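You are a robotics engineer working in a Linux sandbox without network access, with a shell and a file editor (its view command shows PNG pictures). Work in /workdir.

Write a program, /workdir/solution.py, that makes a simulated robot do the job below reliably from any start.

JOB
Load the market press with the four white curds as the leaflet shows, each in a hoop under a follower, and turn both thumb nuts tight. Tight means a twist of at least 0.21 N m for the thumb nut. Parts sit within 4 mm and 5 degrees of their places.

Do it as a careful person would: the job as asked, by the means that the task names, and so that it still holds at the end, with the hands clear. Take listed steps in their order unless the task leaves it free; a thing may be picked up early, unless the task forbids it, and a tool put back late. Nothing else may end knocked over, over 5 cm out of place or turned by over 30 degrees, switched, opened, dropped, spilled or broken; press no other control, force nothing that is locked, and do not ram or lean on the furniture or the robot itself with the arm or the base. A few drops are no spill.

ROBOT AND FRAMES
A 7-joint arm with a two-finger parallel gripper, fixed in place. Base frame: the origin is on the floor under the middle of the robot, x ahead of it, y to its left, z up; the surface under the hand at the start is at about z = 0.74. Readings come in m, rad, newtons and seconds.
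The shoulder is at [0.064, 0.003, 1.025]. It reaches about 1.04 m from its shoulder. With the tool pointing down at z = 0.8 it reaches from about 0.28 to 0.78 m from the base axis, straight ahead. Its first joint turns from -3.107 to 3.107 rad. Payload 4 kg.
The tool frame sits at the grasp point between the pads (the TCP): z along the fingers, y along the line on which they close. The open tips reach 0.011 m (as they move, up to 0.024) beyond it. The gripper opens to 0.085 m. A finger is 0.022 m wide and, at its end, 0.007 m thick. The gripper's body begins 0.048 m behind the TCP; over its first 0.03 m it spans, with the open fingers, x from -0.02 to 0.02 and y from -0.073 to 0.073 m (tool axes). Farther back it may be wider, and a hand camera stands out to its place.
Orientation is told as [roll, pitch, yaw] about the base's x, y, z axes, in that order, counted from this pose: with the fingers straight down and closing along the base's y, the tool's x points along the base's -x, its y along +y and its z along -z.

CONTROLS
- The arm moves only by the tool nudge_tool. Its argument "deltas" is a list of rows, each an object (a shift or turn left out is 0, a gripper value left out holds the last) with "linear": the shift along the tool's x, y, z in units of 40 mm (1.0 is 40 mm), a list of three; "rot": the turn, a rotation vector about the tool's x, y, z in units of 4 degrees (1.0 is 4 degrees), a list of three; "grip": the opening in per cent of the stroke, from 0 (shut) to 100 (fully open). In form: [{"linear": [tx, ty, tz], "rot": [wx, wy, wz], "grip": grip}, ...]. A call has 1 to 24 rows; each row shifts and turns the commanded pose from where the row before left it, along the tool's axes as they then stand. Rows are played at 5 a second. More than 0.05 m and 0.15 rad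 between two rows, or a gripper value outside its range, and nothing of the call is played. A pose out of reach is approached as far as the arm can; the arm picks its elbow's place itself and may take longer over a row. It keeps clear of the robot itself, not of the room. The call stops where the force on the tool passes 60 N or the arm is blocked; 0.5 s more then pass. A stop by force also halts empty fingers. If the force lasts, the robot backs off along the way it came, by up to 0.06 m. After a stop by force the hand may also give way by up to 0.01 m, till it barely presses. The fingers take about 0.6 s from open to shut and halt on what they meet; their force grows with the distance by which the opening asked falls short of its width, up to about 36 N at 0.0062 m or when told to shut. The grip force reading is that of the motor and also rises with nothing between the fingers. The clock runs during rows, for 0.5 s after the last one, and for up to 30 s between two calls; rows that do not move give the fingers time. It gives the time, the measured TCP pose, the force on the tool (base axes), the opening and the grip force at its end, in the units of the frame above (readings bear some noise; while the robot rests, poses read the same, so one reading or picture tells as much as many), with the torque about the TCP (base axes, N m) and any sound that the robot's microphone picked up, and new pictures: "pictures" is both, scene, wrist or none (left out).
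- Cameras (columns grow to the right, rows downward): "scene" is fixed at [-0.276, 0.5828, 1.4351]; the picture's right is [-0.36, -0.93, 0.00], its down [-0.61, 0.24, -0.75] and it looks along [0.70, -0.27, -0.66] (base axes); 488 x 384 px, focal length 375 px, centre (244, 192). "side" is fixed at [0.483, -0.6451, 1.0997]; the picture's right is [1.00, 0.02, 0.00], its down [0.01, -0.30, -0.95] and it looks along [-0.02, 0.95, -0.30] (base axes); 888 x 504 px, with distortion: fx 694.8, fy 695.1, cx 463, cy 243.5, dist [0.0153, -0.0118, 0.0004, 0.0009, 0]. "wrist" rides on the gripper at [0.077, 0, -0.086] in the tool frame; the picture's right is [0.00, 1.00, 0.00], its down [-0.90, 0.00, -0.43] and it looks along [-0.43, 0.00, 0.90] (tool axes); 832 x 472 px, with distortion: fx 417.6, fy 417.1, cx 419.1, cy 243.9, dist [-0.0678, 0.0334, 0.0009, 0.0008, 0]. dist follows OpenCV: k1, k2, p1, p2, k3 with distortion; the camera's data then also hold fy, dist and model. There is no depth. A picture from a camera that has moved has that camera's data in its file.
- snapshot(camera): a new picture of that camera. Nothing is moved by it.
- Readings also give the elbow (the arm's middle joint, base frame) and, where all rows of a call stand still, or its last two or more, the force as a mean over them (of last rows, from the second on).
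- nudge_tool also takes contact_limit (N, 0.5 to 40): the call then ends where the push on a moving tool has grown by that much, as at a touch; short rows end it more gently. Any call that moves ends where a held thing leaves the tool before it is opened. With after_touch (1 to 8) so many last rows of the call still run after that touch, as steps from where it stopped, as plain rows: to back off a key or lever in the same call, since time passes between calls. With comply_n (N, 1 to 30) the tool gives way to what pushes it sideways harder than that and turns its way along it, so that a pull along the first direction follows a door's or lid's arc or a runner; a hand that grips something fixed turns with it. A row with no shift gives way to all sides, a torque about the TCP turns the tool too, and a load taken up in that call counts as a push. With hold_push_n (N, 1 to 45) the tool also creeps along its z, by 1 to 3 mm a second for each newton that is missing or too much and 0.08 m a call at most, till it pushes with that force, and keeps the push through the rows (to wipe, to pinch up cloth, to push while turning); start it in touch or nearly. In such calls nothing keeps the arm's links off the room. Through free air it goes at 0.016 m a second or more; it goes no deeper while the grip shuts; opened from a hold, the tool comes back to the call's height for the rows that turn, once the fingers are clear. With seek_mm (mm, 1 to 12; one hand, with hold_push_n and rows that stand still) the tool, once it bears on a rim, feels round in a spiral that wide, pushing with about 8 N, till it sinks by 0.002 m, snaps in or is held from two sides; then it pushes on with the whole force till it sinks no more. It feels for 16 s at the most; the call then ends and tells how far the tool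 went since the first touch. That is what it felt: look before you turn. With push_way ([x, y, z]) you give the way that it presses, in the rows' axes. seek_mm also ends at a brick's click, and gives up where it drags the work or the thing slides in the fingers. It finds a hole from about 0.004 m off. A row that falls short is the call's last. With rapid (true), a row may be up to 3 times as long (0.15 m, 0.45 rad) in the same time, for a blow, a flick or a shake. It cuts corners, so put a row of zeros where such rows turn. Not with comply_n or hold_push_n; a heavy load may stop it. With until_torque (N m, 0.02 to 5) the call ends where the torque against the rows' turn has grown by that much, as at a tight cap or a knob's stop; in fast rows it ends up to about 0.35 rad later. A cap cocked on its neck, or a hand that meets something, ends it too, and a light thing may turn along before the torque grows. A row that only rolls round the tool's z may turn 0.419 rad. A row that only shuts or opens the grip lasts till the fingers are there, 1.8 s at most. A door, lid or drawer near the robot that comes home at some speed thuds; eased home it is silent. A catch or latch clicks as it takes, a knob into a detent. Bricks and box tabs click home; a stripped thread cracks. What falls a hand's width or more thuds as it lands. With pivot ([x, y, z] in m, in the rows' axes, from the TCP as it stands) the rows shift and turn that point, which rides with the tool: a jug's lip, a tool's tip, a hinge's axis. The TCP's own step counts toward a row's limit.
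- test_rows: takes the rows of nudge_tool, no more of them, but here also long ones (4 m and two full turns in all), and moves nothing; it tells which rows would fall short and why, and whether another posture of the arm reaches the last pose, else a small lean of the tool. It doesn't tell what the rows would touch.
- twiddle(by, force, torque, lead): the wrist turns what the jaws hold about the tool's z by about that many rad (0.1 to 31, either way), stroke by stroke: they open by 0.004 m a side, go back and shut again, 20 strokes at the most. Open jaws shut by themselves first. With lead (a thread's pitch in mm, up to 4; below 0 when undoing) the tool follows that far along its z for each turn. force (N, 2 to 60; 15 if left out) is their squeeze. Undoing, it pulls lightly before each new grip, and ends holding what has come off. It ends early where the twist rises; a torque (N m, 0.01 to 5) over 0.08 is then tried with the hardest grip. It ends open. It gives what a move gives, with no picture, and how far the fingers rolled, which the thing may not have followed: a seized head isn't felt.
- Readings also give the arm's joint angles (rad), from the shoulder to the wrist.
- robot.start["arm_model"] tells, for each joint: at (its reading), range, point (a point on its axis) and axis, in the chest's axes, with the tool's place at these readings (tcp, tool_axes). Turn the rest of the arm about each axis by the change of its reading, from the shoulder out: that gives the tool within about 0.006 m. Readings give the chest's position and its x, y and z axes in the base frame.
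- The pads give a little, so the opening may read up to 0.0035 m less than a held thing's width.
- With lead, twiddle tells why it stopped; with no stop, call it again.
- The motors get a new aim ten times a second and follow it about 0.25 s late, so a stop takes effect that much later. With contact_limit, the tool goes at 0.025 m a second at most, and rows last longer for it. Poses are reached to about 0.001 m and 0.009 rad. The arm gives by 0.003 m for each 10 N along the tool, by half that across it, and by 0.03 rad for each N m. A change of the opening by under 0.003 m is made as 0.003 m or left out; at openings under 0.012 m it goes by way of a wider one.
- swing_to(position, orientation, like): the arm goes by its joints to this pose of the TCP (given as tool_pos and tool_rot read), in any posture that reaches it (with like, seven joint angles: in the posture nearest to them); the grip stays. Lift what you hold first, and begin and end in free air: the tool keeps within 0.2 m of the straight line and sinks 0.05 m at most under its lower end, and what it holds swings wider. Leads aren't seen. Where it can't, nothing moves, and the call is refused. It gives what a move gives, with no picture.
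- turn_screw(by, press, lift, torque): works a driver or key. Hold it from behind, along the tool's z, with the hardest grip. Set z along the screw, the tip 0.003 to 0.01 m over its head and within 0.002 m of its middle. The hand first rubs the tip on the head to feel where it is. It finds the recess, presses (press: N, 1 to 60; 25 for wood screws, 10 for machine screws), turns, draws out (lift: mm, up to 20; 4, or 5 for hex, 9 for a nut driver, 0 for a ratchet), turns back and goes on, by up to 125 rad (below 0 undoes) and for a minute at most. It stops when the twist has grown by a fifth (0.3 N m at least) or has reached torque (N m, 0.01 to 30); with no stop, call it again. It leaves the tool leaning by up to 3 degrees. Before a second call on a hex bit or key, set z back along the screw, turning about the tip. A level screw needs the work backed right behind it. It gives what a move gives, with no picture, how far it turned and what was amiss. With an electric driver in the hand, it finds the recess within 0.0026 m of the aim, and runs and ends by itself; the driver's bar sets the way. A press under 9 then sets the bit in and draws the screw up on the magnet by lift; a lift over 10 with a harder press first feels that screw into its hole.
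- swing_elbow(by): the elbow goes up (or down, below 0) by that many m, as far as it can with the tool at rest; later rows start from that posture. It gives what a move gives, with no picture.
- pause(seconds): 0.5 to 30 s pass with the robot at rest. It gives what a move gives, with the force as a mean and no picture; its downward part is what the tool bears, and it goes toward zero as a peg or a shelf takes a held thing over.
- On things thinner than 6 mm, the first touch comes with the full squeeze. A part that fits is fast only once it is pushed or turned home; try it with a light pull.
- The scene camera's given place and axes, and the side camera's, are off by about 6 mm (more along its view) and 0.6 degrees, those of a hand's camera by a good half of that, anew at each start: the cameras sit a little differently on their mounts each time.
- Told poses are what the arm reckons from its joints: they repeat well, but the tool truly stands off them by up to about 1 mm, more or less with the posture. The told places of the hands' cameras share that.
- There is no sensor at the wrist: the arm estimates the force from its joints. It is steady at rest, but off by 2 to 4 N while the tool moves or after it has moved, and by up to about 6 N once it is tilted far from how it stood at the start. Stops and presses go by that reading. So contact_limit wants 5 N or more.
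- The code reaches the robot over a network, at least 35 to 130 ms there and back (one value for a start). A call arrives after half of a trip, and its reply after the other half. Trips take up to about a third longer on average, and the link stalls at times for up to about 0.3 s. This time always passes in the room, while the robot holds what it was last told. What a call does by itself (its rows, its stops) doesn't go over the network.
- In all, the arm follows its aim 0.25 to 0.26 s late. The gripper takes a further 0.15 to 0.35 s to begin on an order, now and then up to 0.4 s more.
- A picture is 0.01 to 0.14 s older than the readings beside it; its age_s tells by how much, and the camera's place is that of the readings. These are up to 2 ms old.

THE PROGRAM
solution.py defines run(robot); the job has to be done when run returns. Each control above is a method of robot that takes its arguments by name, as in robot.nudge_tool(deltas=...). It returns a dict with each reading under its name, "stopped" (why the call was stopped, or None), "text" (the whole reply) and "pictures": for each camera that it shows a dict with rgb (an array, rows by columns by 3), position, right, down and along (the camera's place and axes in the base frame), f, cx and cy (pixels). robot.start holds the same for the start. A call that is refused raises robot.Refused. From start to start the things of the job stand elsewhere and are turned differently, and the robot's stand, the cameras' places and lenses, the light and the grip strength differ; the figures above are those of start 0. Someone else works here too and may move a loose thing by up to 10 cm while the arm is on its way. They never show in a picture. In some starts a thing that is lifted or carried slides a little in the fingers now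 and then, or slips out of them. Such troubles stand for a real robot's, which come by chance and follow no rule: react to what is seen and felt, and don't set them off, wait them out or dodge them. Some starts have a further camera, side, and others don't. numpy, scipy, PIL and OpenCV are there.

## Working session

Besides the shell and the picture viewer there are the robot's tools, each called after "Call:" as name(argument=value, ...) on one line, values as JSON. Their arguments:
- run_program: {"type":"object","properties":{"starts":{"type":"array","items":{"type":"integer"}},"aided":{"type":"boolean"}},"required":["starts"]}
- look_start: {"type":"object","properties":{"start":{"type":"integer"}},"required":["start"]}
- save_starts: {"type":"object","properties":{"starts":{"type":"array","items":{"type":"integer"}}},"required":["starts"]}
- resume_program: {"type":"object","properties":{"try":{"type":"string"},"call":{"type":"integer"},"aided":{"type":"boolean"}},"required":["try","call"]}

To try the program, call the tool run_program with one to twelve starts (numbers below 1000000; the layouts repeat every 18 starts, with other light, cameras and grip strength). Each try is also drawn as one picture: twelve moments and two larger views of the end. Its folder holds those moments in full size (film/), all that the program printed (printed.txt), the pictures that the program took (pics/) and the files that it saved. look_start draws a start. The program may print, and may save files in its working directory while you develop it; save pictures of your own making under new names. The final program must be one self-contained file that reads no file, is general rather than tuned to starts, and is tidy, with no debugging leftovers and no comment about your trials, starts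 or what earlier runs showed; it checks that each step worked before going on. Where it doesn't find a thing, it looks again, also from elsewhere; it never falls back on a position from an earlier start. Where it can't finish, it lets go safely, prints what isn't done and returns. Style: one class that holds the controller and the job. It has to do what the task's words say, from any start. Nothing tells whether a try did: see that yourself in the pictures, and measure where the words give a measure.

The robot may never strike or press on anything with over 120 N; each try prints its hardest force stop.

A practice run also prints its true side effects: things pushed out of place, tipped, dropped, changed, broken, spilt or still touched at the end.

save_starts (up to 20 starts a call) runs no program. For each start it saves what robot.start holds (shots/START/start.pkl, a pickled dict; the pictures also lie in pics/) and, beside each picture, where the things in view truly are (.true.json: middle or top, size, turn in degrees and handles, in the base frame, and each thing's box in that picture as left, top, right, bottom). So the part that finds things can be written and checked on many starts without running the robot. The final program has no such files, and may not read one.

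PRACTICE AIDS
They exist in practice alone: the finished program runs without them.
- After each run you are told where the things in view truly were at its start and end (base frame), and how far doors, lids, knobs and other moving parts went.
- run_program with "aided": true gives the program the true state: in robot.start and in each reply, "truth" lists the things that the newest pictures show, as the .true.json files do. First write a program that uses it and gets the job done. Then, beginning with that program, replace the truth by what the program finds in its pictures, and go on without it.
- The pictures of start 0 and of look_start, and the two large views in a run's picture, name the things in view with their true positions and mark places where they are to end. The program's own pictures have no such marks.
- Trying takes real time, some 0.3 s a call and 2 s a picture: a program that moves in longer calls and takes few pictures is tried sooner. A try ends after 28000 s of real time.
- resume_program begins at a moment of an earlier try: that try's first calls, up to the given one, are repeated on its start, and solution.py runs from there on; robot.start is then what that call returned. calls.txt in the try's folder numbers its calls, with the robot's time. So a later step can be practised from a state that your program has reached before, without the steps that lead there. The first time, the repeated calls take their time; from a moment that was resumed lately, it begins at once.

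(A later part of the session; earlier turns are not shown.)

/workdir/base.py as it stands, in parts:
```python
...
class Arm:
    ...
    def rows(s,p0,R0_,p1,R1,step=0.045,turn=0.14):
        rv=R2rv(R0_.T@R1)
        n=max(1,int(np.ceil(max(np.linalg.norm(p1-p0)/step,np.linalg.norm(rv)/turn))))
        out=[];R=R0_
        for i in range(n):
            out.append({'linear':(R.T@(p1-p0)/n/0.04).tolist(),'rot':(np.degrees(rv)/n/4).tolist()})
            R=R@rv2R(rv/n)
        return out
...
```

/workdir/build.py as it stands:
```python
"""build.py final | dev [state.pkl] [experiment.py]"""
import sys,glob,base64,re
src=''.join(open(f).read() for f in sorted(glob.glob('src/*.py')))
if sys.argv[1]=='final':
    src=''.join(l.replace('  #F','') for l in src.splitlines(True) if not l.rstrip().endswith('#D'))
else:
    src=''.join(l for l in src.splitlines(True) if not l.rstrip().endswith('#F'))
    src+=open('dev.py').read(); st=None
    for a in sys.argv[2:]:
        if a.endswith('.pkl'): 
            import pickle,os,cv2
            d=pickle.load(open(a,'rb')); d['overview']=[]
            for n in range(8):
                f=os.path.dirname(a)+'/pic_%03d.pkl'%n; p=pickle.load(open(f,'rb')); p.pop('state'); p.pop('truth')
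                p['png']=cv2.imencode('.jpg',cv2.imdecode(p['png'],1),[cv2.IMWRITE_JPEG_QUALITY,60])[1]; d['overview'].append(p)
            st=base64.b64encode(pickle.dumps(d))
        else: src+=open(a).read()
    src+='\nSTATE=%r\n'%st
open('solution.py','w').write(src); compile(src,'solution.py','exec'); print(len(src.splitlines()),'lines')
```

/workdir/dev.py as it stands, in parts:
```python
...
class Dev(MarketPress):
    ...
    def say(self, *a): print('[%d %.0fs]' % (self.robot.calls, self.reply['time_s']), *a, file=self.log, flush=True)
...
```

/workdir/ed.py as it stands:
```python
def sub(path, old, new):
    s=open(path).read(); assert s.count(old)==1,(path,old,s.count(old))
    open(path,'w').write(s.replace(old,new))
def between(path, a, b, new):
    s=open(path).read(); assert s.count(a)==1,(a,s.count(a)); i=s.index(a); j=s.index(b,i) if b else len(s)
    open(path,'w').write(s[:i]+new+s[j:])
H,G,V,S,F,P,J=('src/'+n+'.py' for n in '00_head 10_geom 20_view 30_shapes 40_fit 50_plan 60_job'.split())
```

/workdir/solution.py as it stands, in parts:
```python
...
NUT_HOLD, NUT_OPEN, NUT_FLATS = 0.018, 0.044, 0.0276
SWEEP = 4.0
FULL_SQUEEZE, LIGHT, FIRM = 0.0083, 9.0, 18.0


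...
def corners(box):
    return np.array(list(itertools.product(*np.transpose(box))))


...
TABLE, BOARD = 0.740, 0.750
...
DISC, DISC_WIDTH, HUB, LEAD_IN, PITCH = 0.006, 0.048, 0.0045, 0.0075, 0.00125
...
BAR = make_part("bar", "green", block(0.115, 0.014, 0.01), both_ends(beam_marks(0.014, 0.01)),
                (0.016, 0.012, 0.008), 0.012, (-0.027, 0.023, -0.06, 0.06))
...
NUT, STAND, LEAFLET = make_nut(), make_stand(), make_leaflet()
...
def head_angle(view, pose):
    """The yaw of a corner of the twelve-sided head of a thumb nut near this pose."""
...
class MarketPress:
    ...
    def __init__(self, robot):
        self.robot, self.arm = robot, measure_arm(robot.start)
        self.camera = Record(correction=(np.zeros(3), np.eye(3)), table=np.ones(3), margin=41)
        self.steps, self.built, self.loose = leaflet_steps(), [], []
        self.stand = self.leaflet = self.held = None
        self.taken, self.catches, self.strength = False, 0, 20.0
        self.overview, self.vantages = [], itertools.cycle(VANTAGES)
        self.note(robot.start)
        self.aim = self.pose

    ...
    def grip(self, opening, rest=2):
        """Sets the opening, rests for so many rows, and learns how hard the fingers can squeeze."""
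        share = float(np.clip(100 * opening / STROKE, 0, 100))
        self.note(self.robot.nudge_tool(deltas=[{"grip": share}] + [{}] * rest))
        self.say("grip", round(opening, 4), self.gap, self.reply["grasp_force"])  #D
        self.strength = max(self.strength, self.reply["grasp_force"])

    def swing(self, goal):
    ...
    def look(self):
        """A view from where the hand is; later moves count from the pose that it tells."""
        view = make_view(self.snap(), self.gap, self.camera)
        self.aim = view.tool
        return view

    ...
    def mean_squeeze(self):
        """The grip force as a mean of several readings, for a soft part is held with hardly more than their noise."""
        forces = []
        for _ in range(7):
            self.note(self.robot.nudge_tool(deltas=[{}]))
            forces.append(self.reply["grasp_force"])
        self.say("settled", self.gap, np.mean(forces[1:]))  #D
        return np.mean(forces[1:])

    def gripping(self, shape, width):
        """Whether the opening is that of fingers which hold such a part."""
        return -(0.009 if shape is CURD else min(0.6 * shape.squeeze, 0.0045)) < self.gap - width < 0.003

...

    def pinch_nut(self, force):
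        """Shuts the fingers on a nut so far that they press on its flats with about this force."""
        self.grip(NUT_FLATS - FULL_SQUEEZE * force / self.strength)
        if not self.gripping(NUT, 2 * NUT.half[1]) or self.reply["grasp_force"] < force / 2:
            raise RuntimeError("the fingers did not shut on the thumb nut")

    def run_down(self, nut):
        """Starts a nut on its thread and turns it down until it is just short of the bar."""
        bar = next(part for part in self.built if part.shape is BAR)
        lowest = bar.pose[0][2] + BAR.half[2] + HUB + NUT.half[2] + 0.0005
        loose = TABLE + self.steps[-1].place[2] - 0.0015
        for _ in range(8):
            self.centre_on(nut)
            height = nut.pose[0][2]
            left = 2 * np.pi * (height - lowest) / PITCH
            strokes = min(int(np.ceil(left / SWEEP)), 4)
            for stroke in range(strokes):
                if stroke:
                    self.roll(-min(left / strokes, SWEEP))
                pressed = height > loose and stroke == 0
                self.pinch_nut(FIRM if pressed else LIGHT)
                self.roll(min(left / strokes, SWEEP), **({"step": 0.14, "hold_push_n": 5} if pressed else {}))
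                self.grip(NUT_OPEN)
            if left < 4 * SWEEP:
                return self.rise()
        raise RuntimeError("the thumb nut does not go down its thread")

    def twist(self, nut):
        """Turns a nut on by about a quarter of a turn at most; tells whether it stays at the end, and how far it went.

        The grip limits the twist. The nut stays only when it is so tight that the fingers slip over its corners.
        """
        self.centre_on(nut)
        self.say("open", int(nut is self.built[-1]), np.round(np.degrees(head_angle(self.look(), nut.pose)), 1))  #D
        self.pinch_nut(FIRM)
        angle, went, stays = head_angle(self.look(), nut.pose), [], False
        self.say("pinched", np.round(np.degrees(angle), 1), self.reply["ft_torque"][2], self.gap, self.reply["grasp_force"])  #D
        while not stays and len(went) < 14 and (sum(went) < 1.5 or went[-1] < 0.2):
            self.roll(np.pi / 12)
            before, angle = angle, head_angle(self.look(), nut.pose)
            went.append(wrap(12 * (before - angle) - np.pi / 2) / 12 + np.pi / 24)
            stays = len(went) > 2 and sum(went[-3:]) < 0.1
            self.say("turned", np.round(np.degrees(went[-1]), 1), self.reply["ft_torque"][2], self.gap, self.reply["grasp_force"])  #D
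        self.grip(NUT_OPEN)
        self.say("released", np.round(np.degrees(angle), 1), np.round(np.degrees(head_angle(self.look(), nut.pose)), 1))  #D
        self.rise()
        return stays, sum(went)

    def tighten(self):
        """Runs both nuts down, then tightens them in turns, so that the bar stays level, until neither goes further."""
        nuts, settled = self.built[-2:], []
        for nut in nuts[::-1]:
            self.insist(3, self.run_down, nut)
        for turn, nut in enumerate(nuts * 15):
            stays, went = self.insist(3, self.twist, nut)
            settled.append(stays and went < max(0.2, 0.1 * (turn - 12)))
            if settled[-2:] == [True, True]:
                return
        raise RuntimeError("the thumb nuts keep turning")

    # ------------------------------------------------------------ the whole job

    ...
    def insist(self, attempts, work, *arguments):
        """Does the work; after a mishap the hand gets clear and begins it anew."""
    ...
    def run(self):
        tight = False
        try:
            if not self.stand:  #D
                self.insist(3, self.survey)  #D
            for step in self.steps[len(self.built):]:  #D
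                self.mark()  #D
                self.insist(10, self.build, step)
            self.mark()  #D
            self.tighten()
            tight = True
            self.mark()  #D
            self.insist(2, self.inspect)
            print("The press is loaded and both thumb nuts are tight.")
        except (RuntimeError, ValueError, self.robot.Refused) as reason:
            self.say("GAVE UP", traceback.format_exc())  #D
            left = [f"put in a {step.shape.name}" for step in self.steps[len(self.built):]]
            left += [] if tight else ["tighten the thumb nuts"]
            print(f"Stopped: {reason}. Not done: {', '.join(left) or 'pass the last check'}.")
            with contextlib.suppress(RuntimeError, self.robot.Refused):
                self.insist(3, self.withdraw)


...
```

```bash
cd /workdir; grep -n "def head_angle" -A22 src/40_fit.py; grep -n "NUT" src/30_shapes.py
```

```text
166:def head_angle(view, pose):
167-    """The yaw of a corner of the twelve-sided head of a thumb nut near this pose."""
168-    pose = fit([view], NUT, pose, (0.003, 0.003, 0.0003, 0.003, 0.003, 0.01), (12, 8, 5, 3, 3))
169-    lines = contour(view, NUT_RIM, pose)
170-    miss, weight = edge_offsets(view, NUT_RIM, lines, 3)
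171-    yaw = np.arctan2(*(lines.points - pose[0]).T[1::-1])
172-    waves = np.stack([np.ones_like(yaw), np.cos(yaw), np.sin(yaw), np.cos(12 * yaw), np.sin(12 * yaw)], axis=1)
173-    share = np.linalg.lstsq(waves * weight[:, None], miss * weight, rcond=None)[0]
174-    return np.arctan2(share[4], share[3]) / 12
175-
176-
177-def visible_share(view, shape, pose):
178-    pixels = project(view, carry(pose, shape.skin[::3]))
179-    return sample(view.free, pixels[None]).mean()
180-
181-
182-def footprint(shape, angle, cell):
183-    """A filter that answers to the thing as it shows from above, turned by this angle."""
184-    size = int((shape.half[0] + 0.03) / cell)
185-    u, v = np.meshgrid(*[np.arange(-size, size + 1) * cell] * 2)
186-    x, y = u * np.cos(angle) + v * np.sin(angle), v * np.cos(angle) - u * np.sin(angle)
187-    radius = np.hypot(x, y) / shape.half[0]
188-    beyond = np.maximum(np.abs(x) - shape.half[0], np.abs(y) - shape.half[1])
136:NUT, STAND, LEAFLET = make_nut(), make_stand(), make_leaflet()
139:NUT_RIM = top_of(NUT, [face_marks(0.0147, 0.0055, 144)])
185:        add(NUT, x, ROD_TOP - LEAD_IN + HUB, None, ROD_TOP)
```

```bash
cd /workdir; cp -r src src_030; cat > p31.py <<'EOF'
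from ed import *
sub(H, "FULL_SQUEEZE, LIGHT, FIRM = 0.0083, 9.0, 18.0", "LIGHT, FIRM = 9.0, 14.0")
sub(J, "self.taken, self.catches, self.strength = False, 0, 20.0", "self.taken, self.catches, self.stiffness = False, 0, [3300.0]")
sub(J, '''"""Sets the opening, rests for so many rows, and learns how hard the fingers can squeeze."""''', '''"""Sets the opening and rests for so many rows."""''')
sub(J, '''        self.strength = max(self.strength, self.reply["grasp_force"])\n''', '')
between(J, "    def pinch_nut(self, force):", "        loose = TABLE + self.steps[-1].place[2]", '''    def pinch_nut(self, force):
        """Shuts the fingers on a nut so far that they press on its flats with about this force.

        How stiff the grip is, in newtons for each metre that the opening falls short, is learnt from pinch to pinch.
        """
        opening = NUT_FLATS - force / np.median(self.stiffness)
        self.grip(opening)
        if not self.gripping(NUT, 2 * NUT.half[1]) or self.reply["grasp_force"] < force / 3:
            raise RuntimeError("the fingers did not shut on the thumb nut")
        self.stiffness.append(self.reply["grasp_force"] / max(self.gap - opening, 0.001))

    def run_down(self, nut, clearance):
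        """Starts a nut on its thread and turns it down until it is so far short of the bar."""
        bar = next(part for part in self.built if part.shape is BAR)
        lowest = bar.pose[0][2] + BAR.half[2] + HUB + NUT.half[2] + clearance
''')
sub(J, '''        for nut in nuts[::-1]:
            self.insist(3, self.run_down, nut)
''', '''        for clearance, nut in itertools.product((0.0016, 0.0009), nuts[::-1]):
            self.insist(3, self.run_down, nut, clearance)
''')
sub(J, "for turn, nut in enumerate(nuts * 15):", "for turn, nut in enumerate(nuts[::-1] * 15):")
sub(J, "nuts, settled = self.built[-2:], []", "nuts, settled = self.built[:-3:-1], []")
sub(J, "itertools.product((0.0016, 0.0009), nuts[::-1])", "itertools.product((0.0016, 0.0009), nuts)")
sub(J, "enumerate(nuts[::-1] * 15)", "enumerate(nuts * 15)")
sub(J, "max(0.2, 0.1 * (turn - 12))", "max(0.2, 0.1 * (turn - 14))")
sub(J, '''        self.say("open", int(nut is self.built[-1]), np.round(np.degrees(head_angle(self.look(), nut.pose)), 1))  #D\n''', '''        self.say("open", int(nut is self.built[-1]), 0)  #D\n''')
sub(J, '''        self.say("released", np.round(np.degrees(angle), 1), np.round(np.degrees(head_angle(self.look(), nut.pose)), 1))  #D\n''', '''        self.say("released", np.round(np.degrees(angle), 1))  #D\n''')
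EOF
python3 p31.py; python3 build.py final; python3 chk.py; diff final_030.py solution.py; cat dev.py | head -70; head -5 runs/030_start90/calls.txt; tail -5 runs/030_start90/calls.txt
```

```text
1651 lines
undefined set()
unused defs ['__init__']
unknown self. set()
long lines []
22c22
< FULL_SQUEEZE, LIGHT, FIRM = 0.0083, 9.0, 18.0
---
> LIGHT, FIRM = 9.0, 14.0
1037c1037
<         self.taken, self.catches, self.strength = False, 0, 20.0
---
>         self.taken, self.catches, self.stiffness = False, 0, [3300.0]
1075c1075
<         """Sets the opening, rests for so many rows, and learns how hard the fingers can squeeze."""
---
>         """Sets the opening and rests for so many rows."""
1078d1077
<         self.strength = max(self.strength, self.reply["grasp_force"])
1519,1521c1518,1524
<         """Shuts the fingers on a nut so far that they press on its flats with about this force."""
<         self.grip(NUT_FLATS - FULL_SQUEEZE * force / self.strength)
<         if not self.gripping(NUT, 2 * NUT.half[1]) or self.reply["grasp_force"] < force / 2:
---
>         """Shuts the fingers on a nut so far that they press on its flats with about this force.
> 
>         How stiff the grip is, in newtons for each metre that the opening falls short, is learnt from pinch to pinch.
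>         """
>         opening = NUT_FLATS - force / np.median(self.stiffness)
>         self.grip(opening)
>         if not self.gripping(NUT, 2 * NUT.half[1]) or self.reply["grasp_force"] < force / 3:
1522a1526
>         self.stiffness.append(self.reply["grasp_force"] / max(self.gap - opening, 0.001))
1524,1525c1528,1529
<     def run_down(self, nut):
<         """Starts a nut on its thread and turns it down until it is just short of the bar."""
---
>     def run_down(self, nut, clearance):
>         """Starts a nut on its thread and turns it down until it is so far short of the bar."""
1527c1531
<         lowest = bar.pose[0][2] + BAR.half[2] + HUB + NUT.half[2] + 0.0005
---
>         lowest = bar.pose[0][2] + BAR.half[2] + HUB + NUT.half[2] + clearance
1564,1566c1568,1570
<         nuts, settled = self.built[-2:], []
<         for nut in nuts[::-1]:
<             self.insist(3, self.run_down, nut)
---
>         nuts, settled = self.built[:-3:-1], []
>         for clearance, nut in itertools.product((0.0016, 0.0009), nuts):
>             self.insist(3, self.run_down, nut, clearance)
1569c1573
<             settled.append(stays and went < max(0.2, 0.1 * (turn - 12)))
---
>             settled.append(stays and went < max(0.2, 0.1 * (turn - 14)))

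# ================================================================ dev layer
import pickle, time, traceback, base64, os
np.set_printoptions(suppress=True, linewidth=200, precision=3)
SHAPES = {s.name: s for s in (PLANK, BAR, HOOP, CURD, FOLLOWER, NUT, STAND, LEAFLET)}
class Spy:
    def __init__(self, robot): self._r = robot; self.calls = 0; self.start = robot.start; self.Refused = robot.Refused; self.truth = robot.start.get('truth')
    def __getattr__(self, name):
        f = getattr(self._r, name)
        def call(**k):
            r = f(**k); self.calls += 1
            if r.get('truth'): self.truth = r['truth']
            return r
        return call
def pack(t): return None if t is None else {**vars(t), 'shape': t.shape.name}
def unpack(d): return None if d is None else Record(**{**d, 'shape': SHAPES[d['shape']]})
class Dev(MarketPress):
    def __init__(self, robot):
        self.log = open('log.txt', 'w'); self.n = 0; self.t0 = time.time(); self.tag = ''
        super().__init__(Spy(robot))
    def say(self, *a): print('[%d %.0fs]' % (self.robot.calls, self.reply['time_s']), *a, file=self.log, flush=True)
    def change(self, a, b): return '%s %s' % (np.round((a[0] - b[0]) * 1000, 1), np.round(np.degrees(spin_of(a[1] @ b[1].T)), 1))
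    def show(self, things):
        self.say('seen', '; '.join('%s %s t%.0f %.2f' % (t.shape.name, np.round(t.pose[0] * 1000).astype(int), np.degrees(tilt_of(t.pose[1])), t.score) for t in things))
    def state(self):
        return dict(camera=vars(self.camera), built=[pack(t) for t in self.built], loose=[pack(t) for t in self.loose], stand=pack(self.stand), leaflet=pack(self.leaflet), held=pack(self.held), aim=self.aim, calls=self.robot.calls)
    def restore(self, d):
        self.camera = Record(**d['camera']); self.built = [unpack(t) for t in d['built']]; self.loose = [unpack(t) for t in d['loose']]
        self.stand, self.leaflet, self.held, self.aim = unpack(d['stand']), unpack(d['leaflet']), unpack(d['held']), d['aim']
        self.robot.calls = d['calls']
        self.overview = [make_view({**p, 'rgb': cv2.imdecode(p['png'], 1)}, p['gap'], self.camera) for p in d.get('overview', [])]
    def mark(self):
        self.say('==== step', len(self.built), 'real %.0f' % (time.time() - self.t0))
        pickle.dump(self.state(), open('state_%d.pkl' % self.robot.calls, 'wb'))
    def snap(self):
        pic = super().snap(); d = dict(pic)
        d['png'] = cv2.imencode('.png', np.asarray(d.pop('rgb'), np.uint8))[1]
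        d.update(gap=self.gap, state=self.state(), truth=self.robot.truth, who=[f.name for f in traceback.extract_stack()[-6:-1]])
        pickle.dump(d, open('pic_%03d.pkl' % self.n, 'wb')); self.say('pic', self.n); self.n += 1
        return pic
def run(robot):
    job = Dev(robot)
    try:
        if STATE: job.restore(pickle.loads(base64.b64decode(STATE)))
        EXPERIMENT(job)
    except Exception:
        job.say(traceback.format_exc()); print(traceback.format_exc().splitlines()[-1])
    job.say('end real %.0f' % (time.time() - job.t0))
def EXPERIMENT(job):
    job.run()
1 1.3 s nudge_tool
2 9.2 s swing_to
3 10.3 s nudge_tool
4 11.4 s pause
5 11.6 s snapshot
1175 1613.2 s pause
1176 1613.3 s snapshot
1177 1615.9 s nudge_tool
1178 1617.0 s pause
1179 1617.1 s snapshot
```

```bash
cd /workdir; for s in 90 93 96 99 100 101; do echo $s; grep -h "] turned \|] released\|] pinched" runs/030_start$s/log.txt | tail -22 | awk '{if($3=="released")printf "\n"; else printf "%s(%.1f %.0f) ", $4,$6*1000,$7}' | tail -3; done
```

```text
90
-10.7(29.7 18) 0.1(29.7 17) 0.9(27.5 19) 13.9(27.5 19) 15.3(27.5 19) 9.3(28.8 20) 1.3(29.9 20) -1.3(28.8 20) 0.4(28.8 19) 
3.2(28.8 16) 0.2(29.3 20) -0.7(29.9 20) 1.3(28.8 20) 
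10.5(29.9 18) 0.7(28.8 17) 0.1(28.8 20) -0.1(29.9 20) 
93
-14.9(28.4 20) 11.1(28.1 19) 9.5(28.7 21) -0.7(29.9 21) 0.9(29.2 21) 4.3(28.1 20) 
13.4(29.6 18) 0.8(27.5 20) -0.3(29.6 21) 0.7(29.6 21) 
-10.5(29.6 17) -1.1(29.6 17) 0.4(28.1 17) -0.3(29.6 21) 
96
7.9(30.0 27) 14.6(30.0 26) 14.9(30.0 26) 15.2(30.0 26) 14.9(30.0 26) 14.9(30.0 27) 2.0(29.2 23) -0.7(28.8 25) 1.0(30.0 26) 
-7.4(27.9 20) 3.3(29.2 25) -0.1(30.0 28) -0.5(28.3 22) 
-1.8(27.9 21) 6.5(28.8 23) 0.5(30.0 28) -0.7(29.2 25) 0.2(28.8 23) 
99
-12.2(29.9 20) 10.7(29.9 19) 13.1(29.7 19) 14.5(29.7 19) 15.8(29.7 18) 13.7(29.7 18) 15.3(29.7 19) 2.7(28.1 18) 0.5(29.2 21) 0.2(29.9 20) 
-7.4(28.8 19) -0.3(29.9 20) 0.0(29.2 18) 0.4(28.8 20) 
-9.0(29.9 19) -0.6(28.1 18) -0.0(29.2 21) 0.1(29.9 20) 
100
2.7(29.5 20) 0.3(27.5 13) 14.5(27.5 13) 2.2(29.5 22) 14.7(29.5 22) -0.5(29.5 22) 0.2(27.5 12) 1.8(29.5 16) 
-7.3(28.0 16) 0.7(30.0 18) -0.1(29.5 18) 2.3(27.5 14) 
-0.9(28.0 14) -1.2(29.5 22) 1.1(30.0 23) -0.2(28.0 14) 
101
9.2(29.9 27) 9.2(29.6 25) 1.2(28.1 22) -0.8(29.6 26) -0.2(29.6 26) 
2.9(29.6 27) 0.7(29.6 26) 0.2(27.5 22) 4.4(29.2 25) 
```

```bash
cd /workdir; cat > p31b.py <<'EOF'
from ed import *
sub(H, "SWEEP = 4.0\nLIGHT, FIRM = 9.0, 14.0", "SWEEP = 4.0\nLIGHT, FIRM = 9.0, 14.0\nNUT_LEVER, TIGHT = 0.018, 0.225")
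sub(J, '''    def twist(self, nut):
        """Turns a nut on by about a quarter of a turn at most; tells whether it stays at the end, and how far it went.

        The grip limits the twist. The nut stays only when it is so tight that the fingers slip over its corners.
        """''', '''    def twist(self, nut, force):
        """Turns a nut on by about a quarter of a turn at most; gives how far it went and the twist that it withstood.

        The grip limits the twist: a nut stays only when it is so tight that the fingers slip over its corners, which
        takes their force times NUT_LEVER. A nut that still turns has withstood nothing.
        """''')
sub(J, '''        self.pinch_nut(FIRM)
        angle, went, stays = head_angle(self.look(), nut.pose), [], False''', '''        self.pinch_nut(force)
        angle, went, forces, stays = head_angle(self.look(), nut.pose), [], [], False''')
sub(J, '''            stays = len(went) > 2 and''', '''            forces.append(self.reply["grasp_force"])
            stays = len(went) > 2 and''')
sub(J, "        return stays, sum(went)\n", "        return sum(went), NUT_LEVER * min(forces[-3:]) if stays else 0.0\n")
between(J, "    def tighten(self):", '        raise RuntimeError("the thumb nuts keep turning")', '''    def tighten(self):
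        """Runs the nuts down and tightens them in turns, so that the bar stays level; gives the twist of the looser."""
        nuts, force, twists = self.built[:-3:-1], FIRM, [0.0]
        for clearance, nut in itertools.product((0.0016, 0.0009), nuts):
            self.insist(3, self.run_down, nut, clearance)
        for turn, nut in enumerate(nuts * 15):
            went, twist = self.insist(3, self.twist, nut, force)
            if 0 < twist < TIGHT:
                force += 1.5
            twists.append(twist if went < max(0.2, 0.1 * (turn - 14)) else 0.0)
            if min(twists[-2:]) >= TIGHT:
                return min(twists[-2:])
''')
sub(J, "        tight = False\n", "        twist = None\n")
sub(J, "            self.tighten()\n            tight = True\n", "            twist = self.tighten()\n")
sub(J, 'print("The press is loaded and both thumb nuts are tight.")', 'print(f"The press is loaded, and both thumb nuts withstand a twist of about {twist:.2f} N m.")')
sub(J, 'left += [] if tight else', 'left += [] if twist else')
EOF
python3 p31b.py; python3 build.py final; python3 chk.py; python3 -c "import solution"; sed -n '/def twist/,/keep turning/p' solution.py; sed -n '/def run(self)/,$p' solution.py; cp solution.py final_031.py
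```

```text
1655 lines
undefined set()
unused defs ['__init__']
unknown self. set()
long lines []
    def twist(self, nut, force):
        """Turns a nut on by about a quarter of a turn at most; gives how far it went and the twist that it withstood.

        The grip limits the twist: a nut stays only when it is so tight that the fingers slip over its corners, which
        takes their force times NUT_LEVER. A nut that still turns has withstood nothing.
        """
        self.centre_on(nut)
        self.pinch_nut(force)
        angle, went, forces, stays = head_angle(self.look(), nut.pose), [], [], False
        while not stays and len(went) < 14 and (sum(went) < 1.5 or went[-1] < 0.2):
            self.roll(np.pi / 12)
            before, angle = angle, head_angle(self.look(), nut.pose)
            went.append(wrap(12 * (before - angle) - np.pi / 2) / 12 + np.pi / 24)
            forces.append(self.reply["grasp_force"])
            stays = len(went) > 2 and sum(went[-3:]) < 0.1
        self.grip(NUT_OPEN)
        self.rise()
        return sum(went), NUT_LEVER * min(forces[-3:]) if stays else 0.0

    def tighten(self):
        """Runs the nuts down and tightens them in turns, so that the bar stays level; gives the twist of the looser."""
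        nuts, force, twists = self.built[:-3:-1], FIRM, [0.0]
        for clearance, nut in itertools.product((0.0016, 0.0009), nuts):
            self.insist(3, self.run_down, nut, clearance)
        for turn, nut in enumerate(nuts * 15):
            went, twist = self.insist(3, self.twist, nut, force)
            if 0 < twist < TIGHT:
                force += 1.5
            twists.append(twist if went < max(0.2, 0.1 * (turn - 14)) else 0.0)
            if min(twists[-2:]) >= TIGHT:
                return min(twists[-2:])
        raise RuntimeError("the thumb nuts keep turning")
    def run(self):
        twist = None
        try:
            self.insist(3, self.survey)
            for step in self.steps:
                self.insist(10, self.build, step)
            twist = self.tighten()
            self.insist(2, self.inspect)
            print(f"The press is loaded, and both thumb nuts withstand a twist of about {twist:.2f} N m.")
        except (RuntimeError, ValueError, self.robot.Refused) as reason:
            left = [f"put in a {step.shape.name}" for step in self.steps[len(self.built):]]
            left += [] if twist else ["tighten the thumb nuts"]
            print(f"Stopped: {reason}. Not done: {', '.join(left) or 'pass the last check'}.")
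            with contextlib.suppress(RuntimeError, self.robot.Refused):
                self.insist(3, self.withdraw)


def run(robot):
    MarketPress(robot).run()
```

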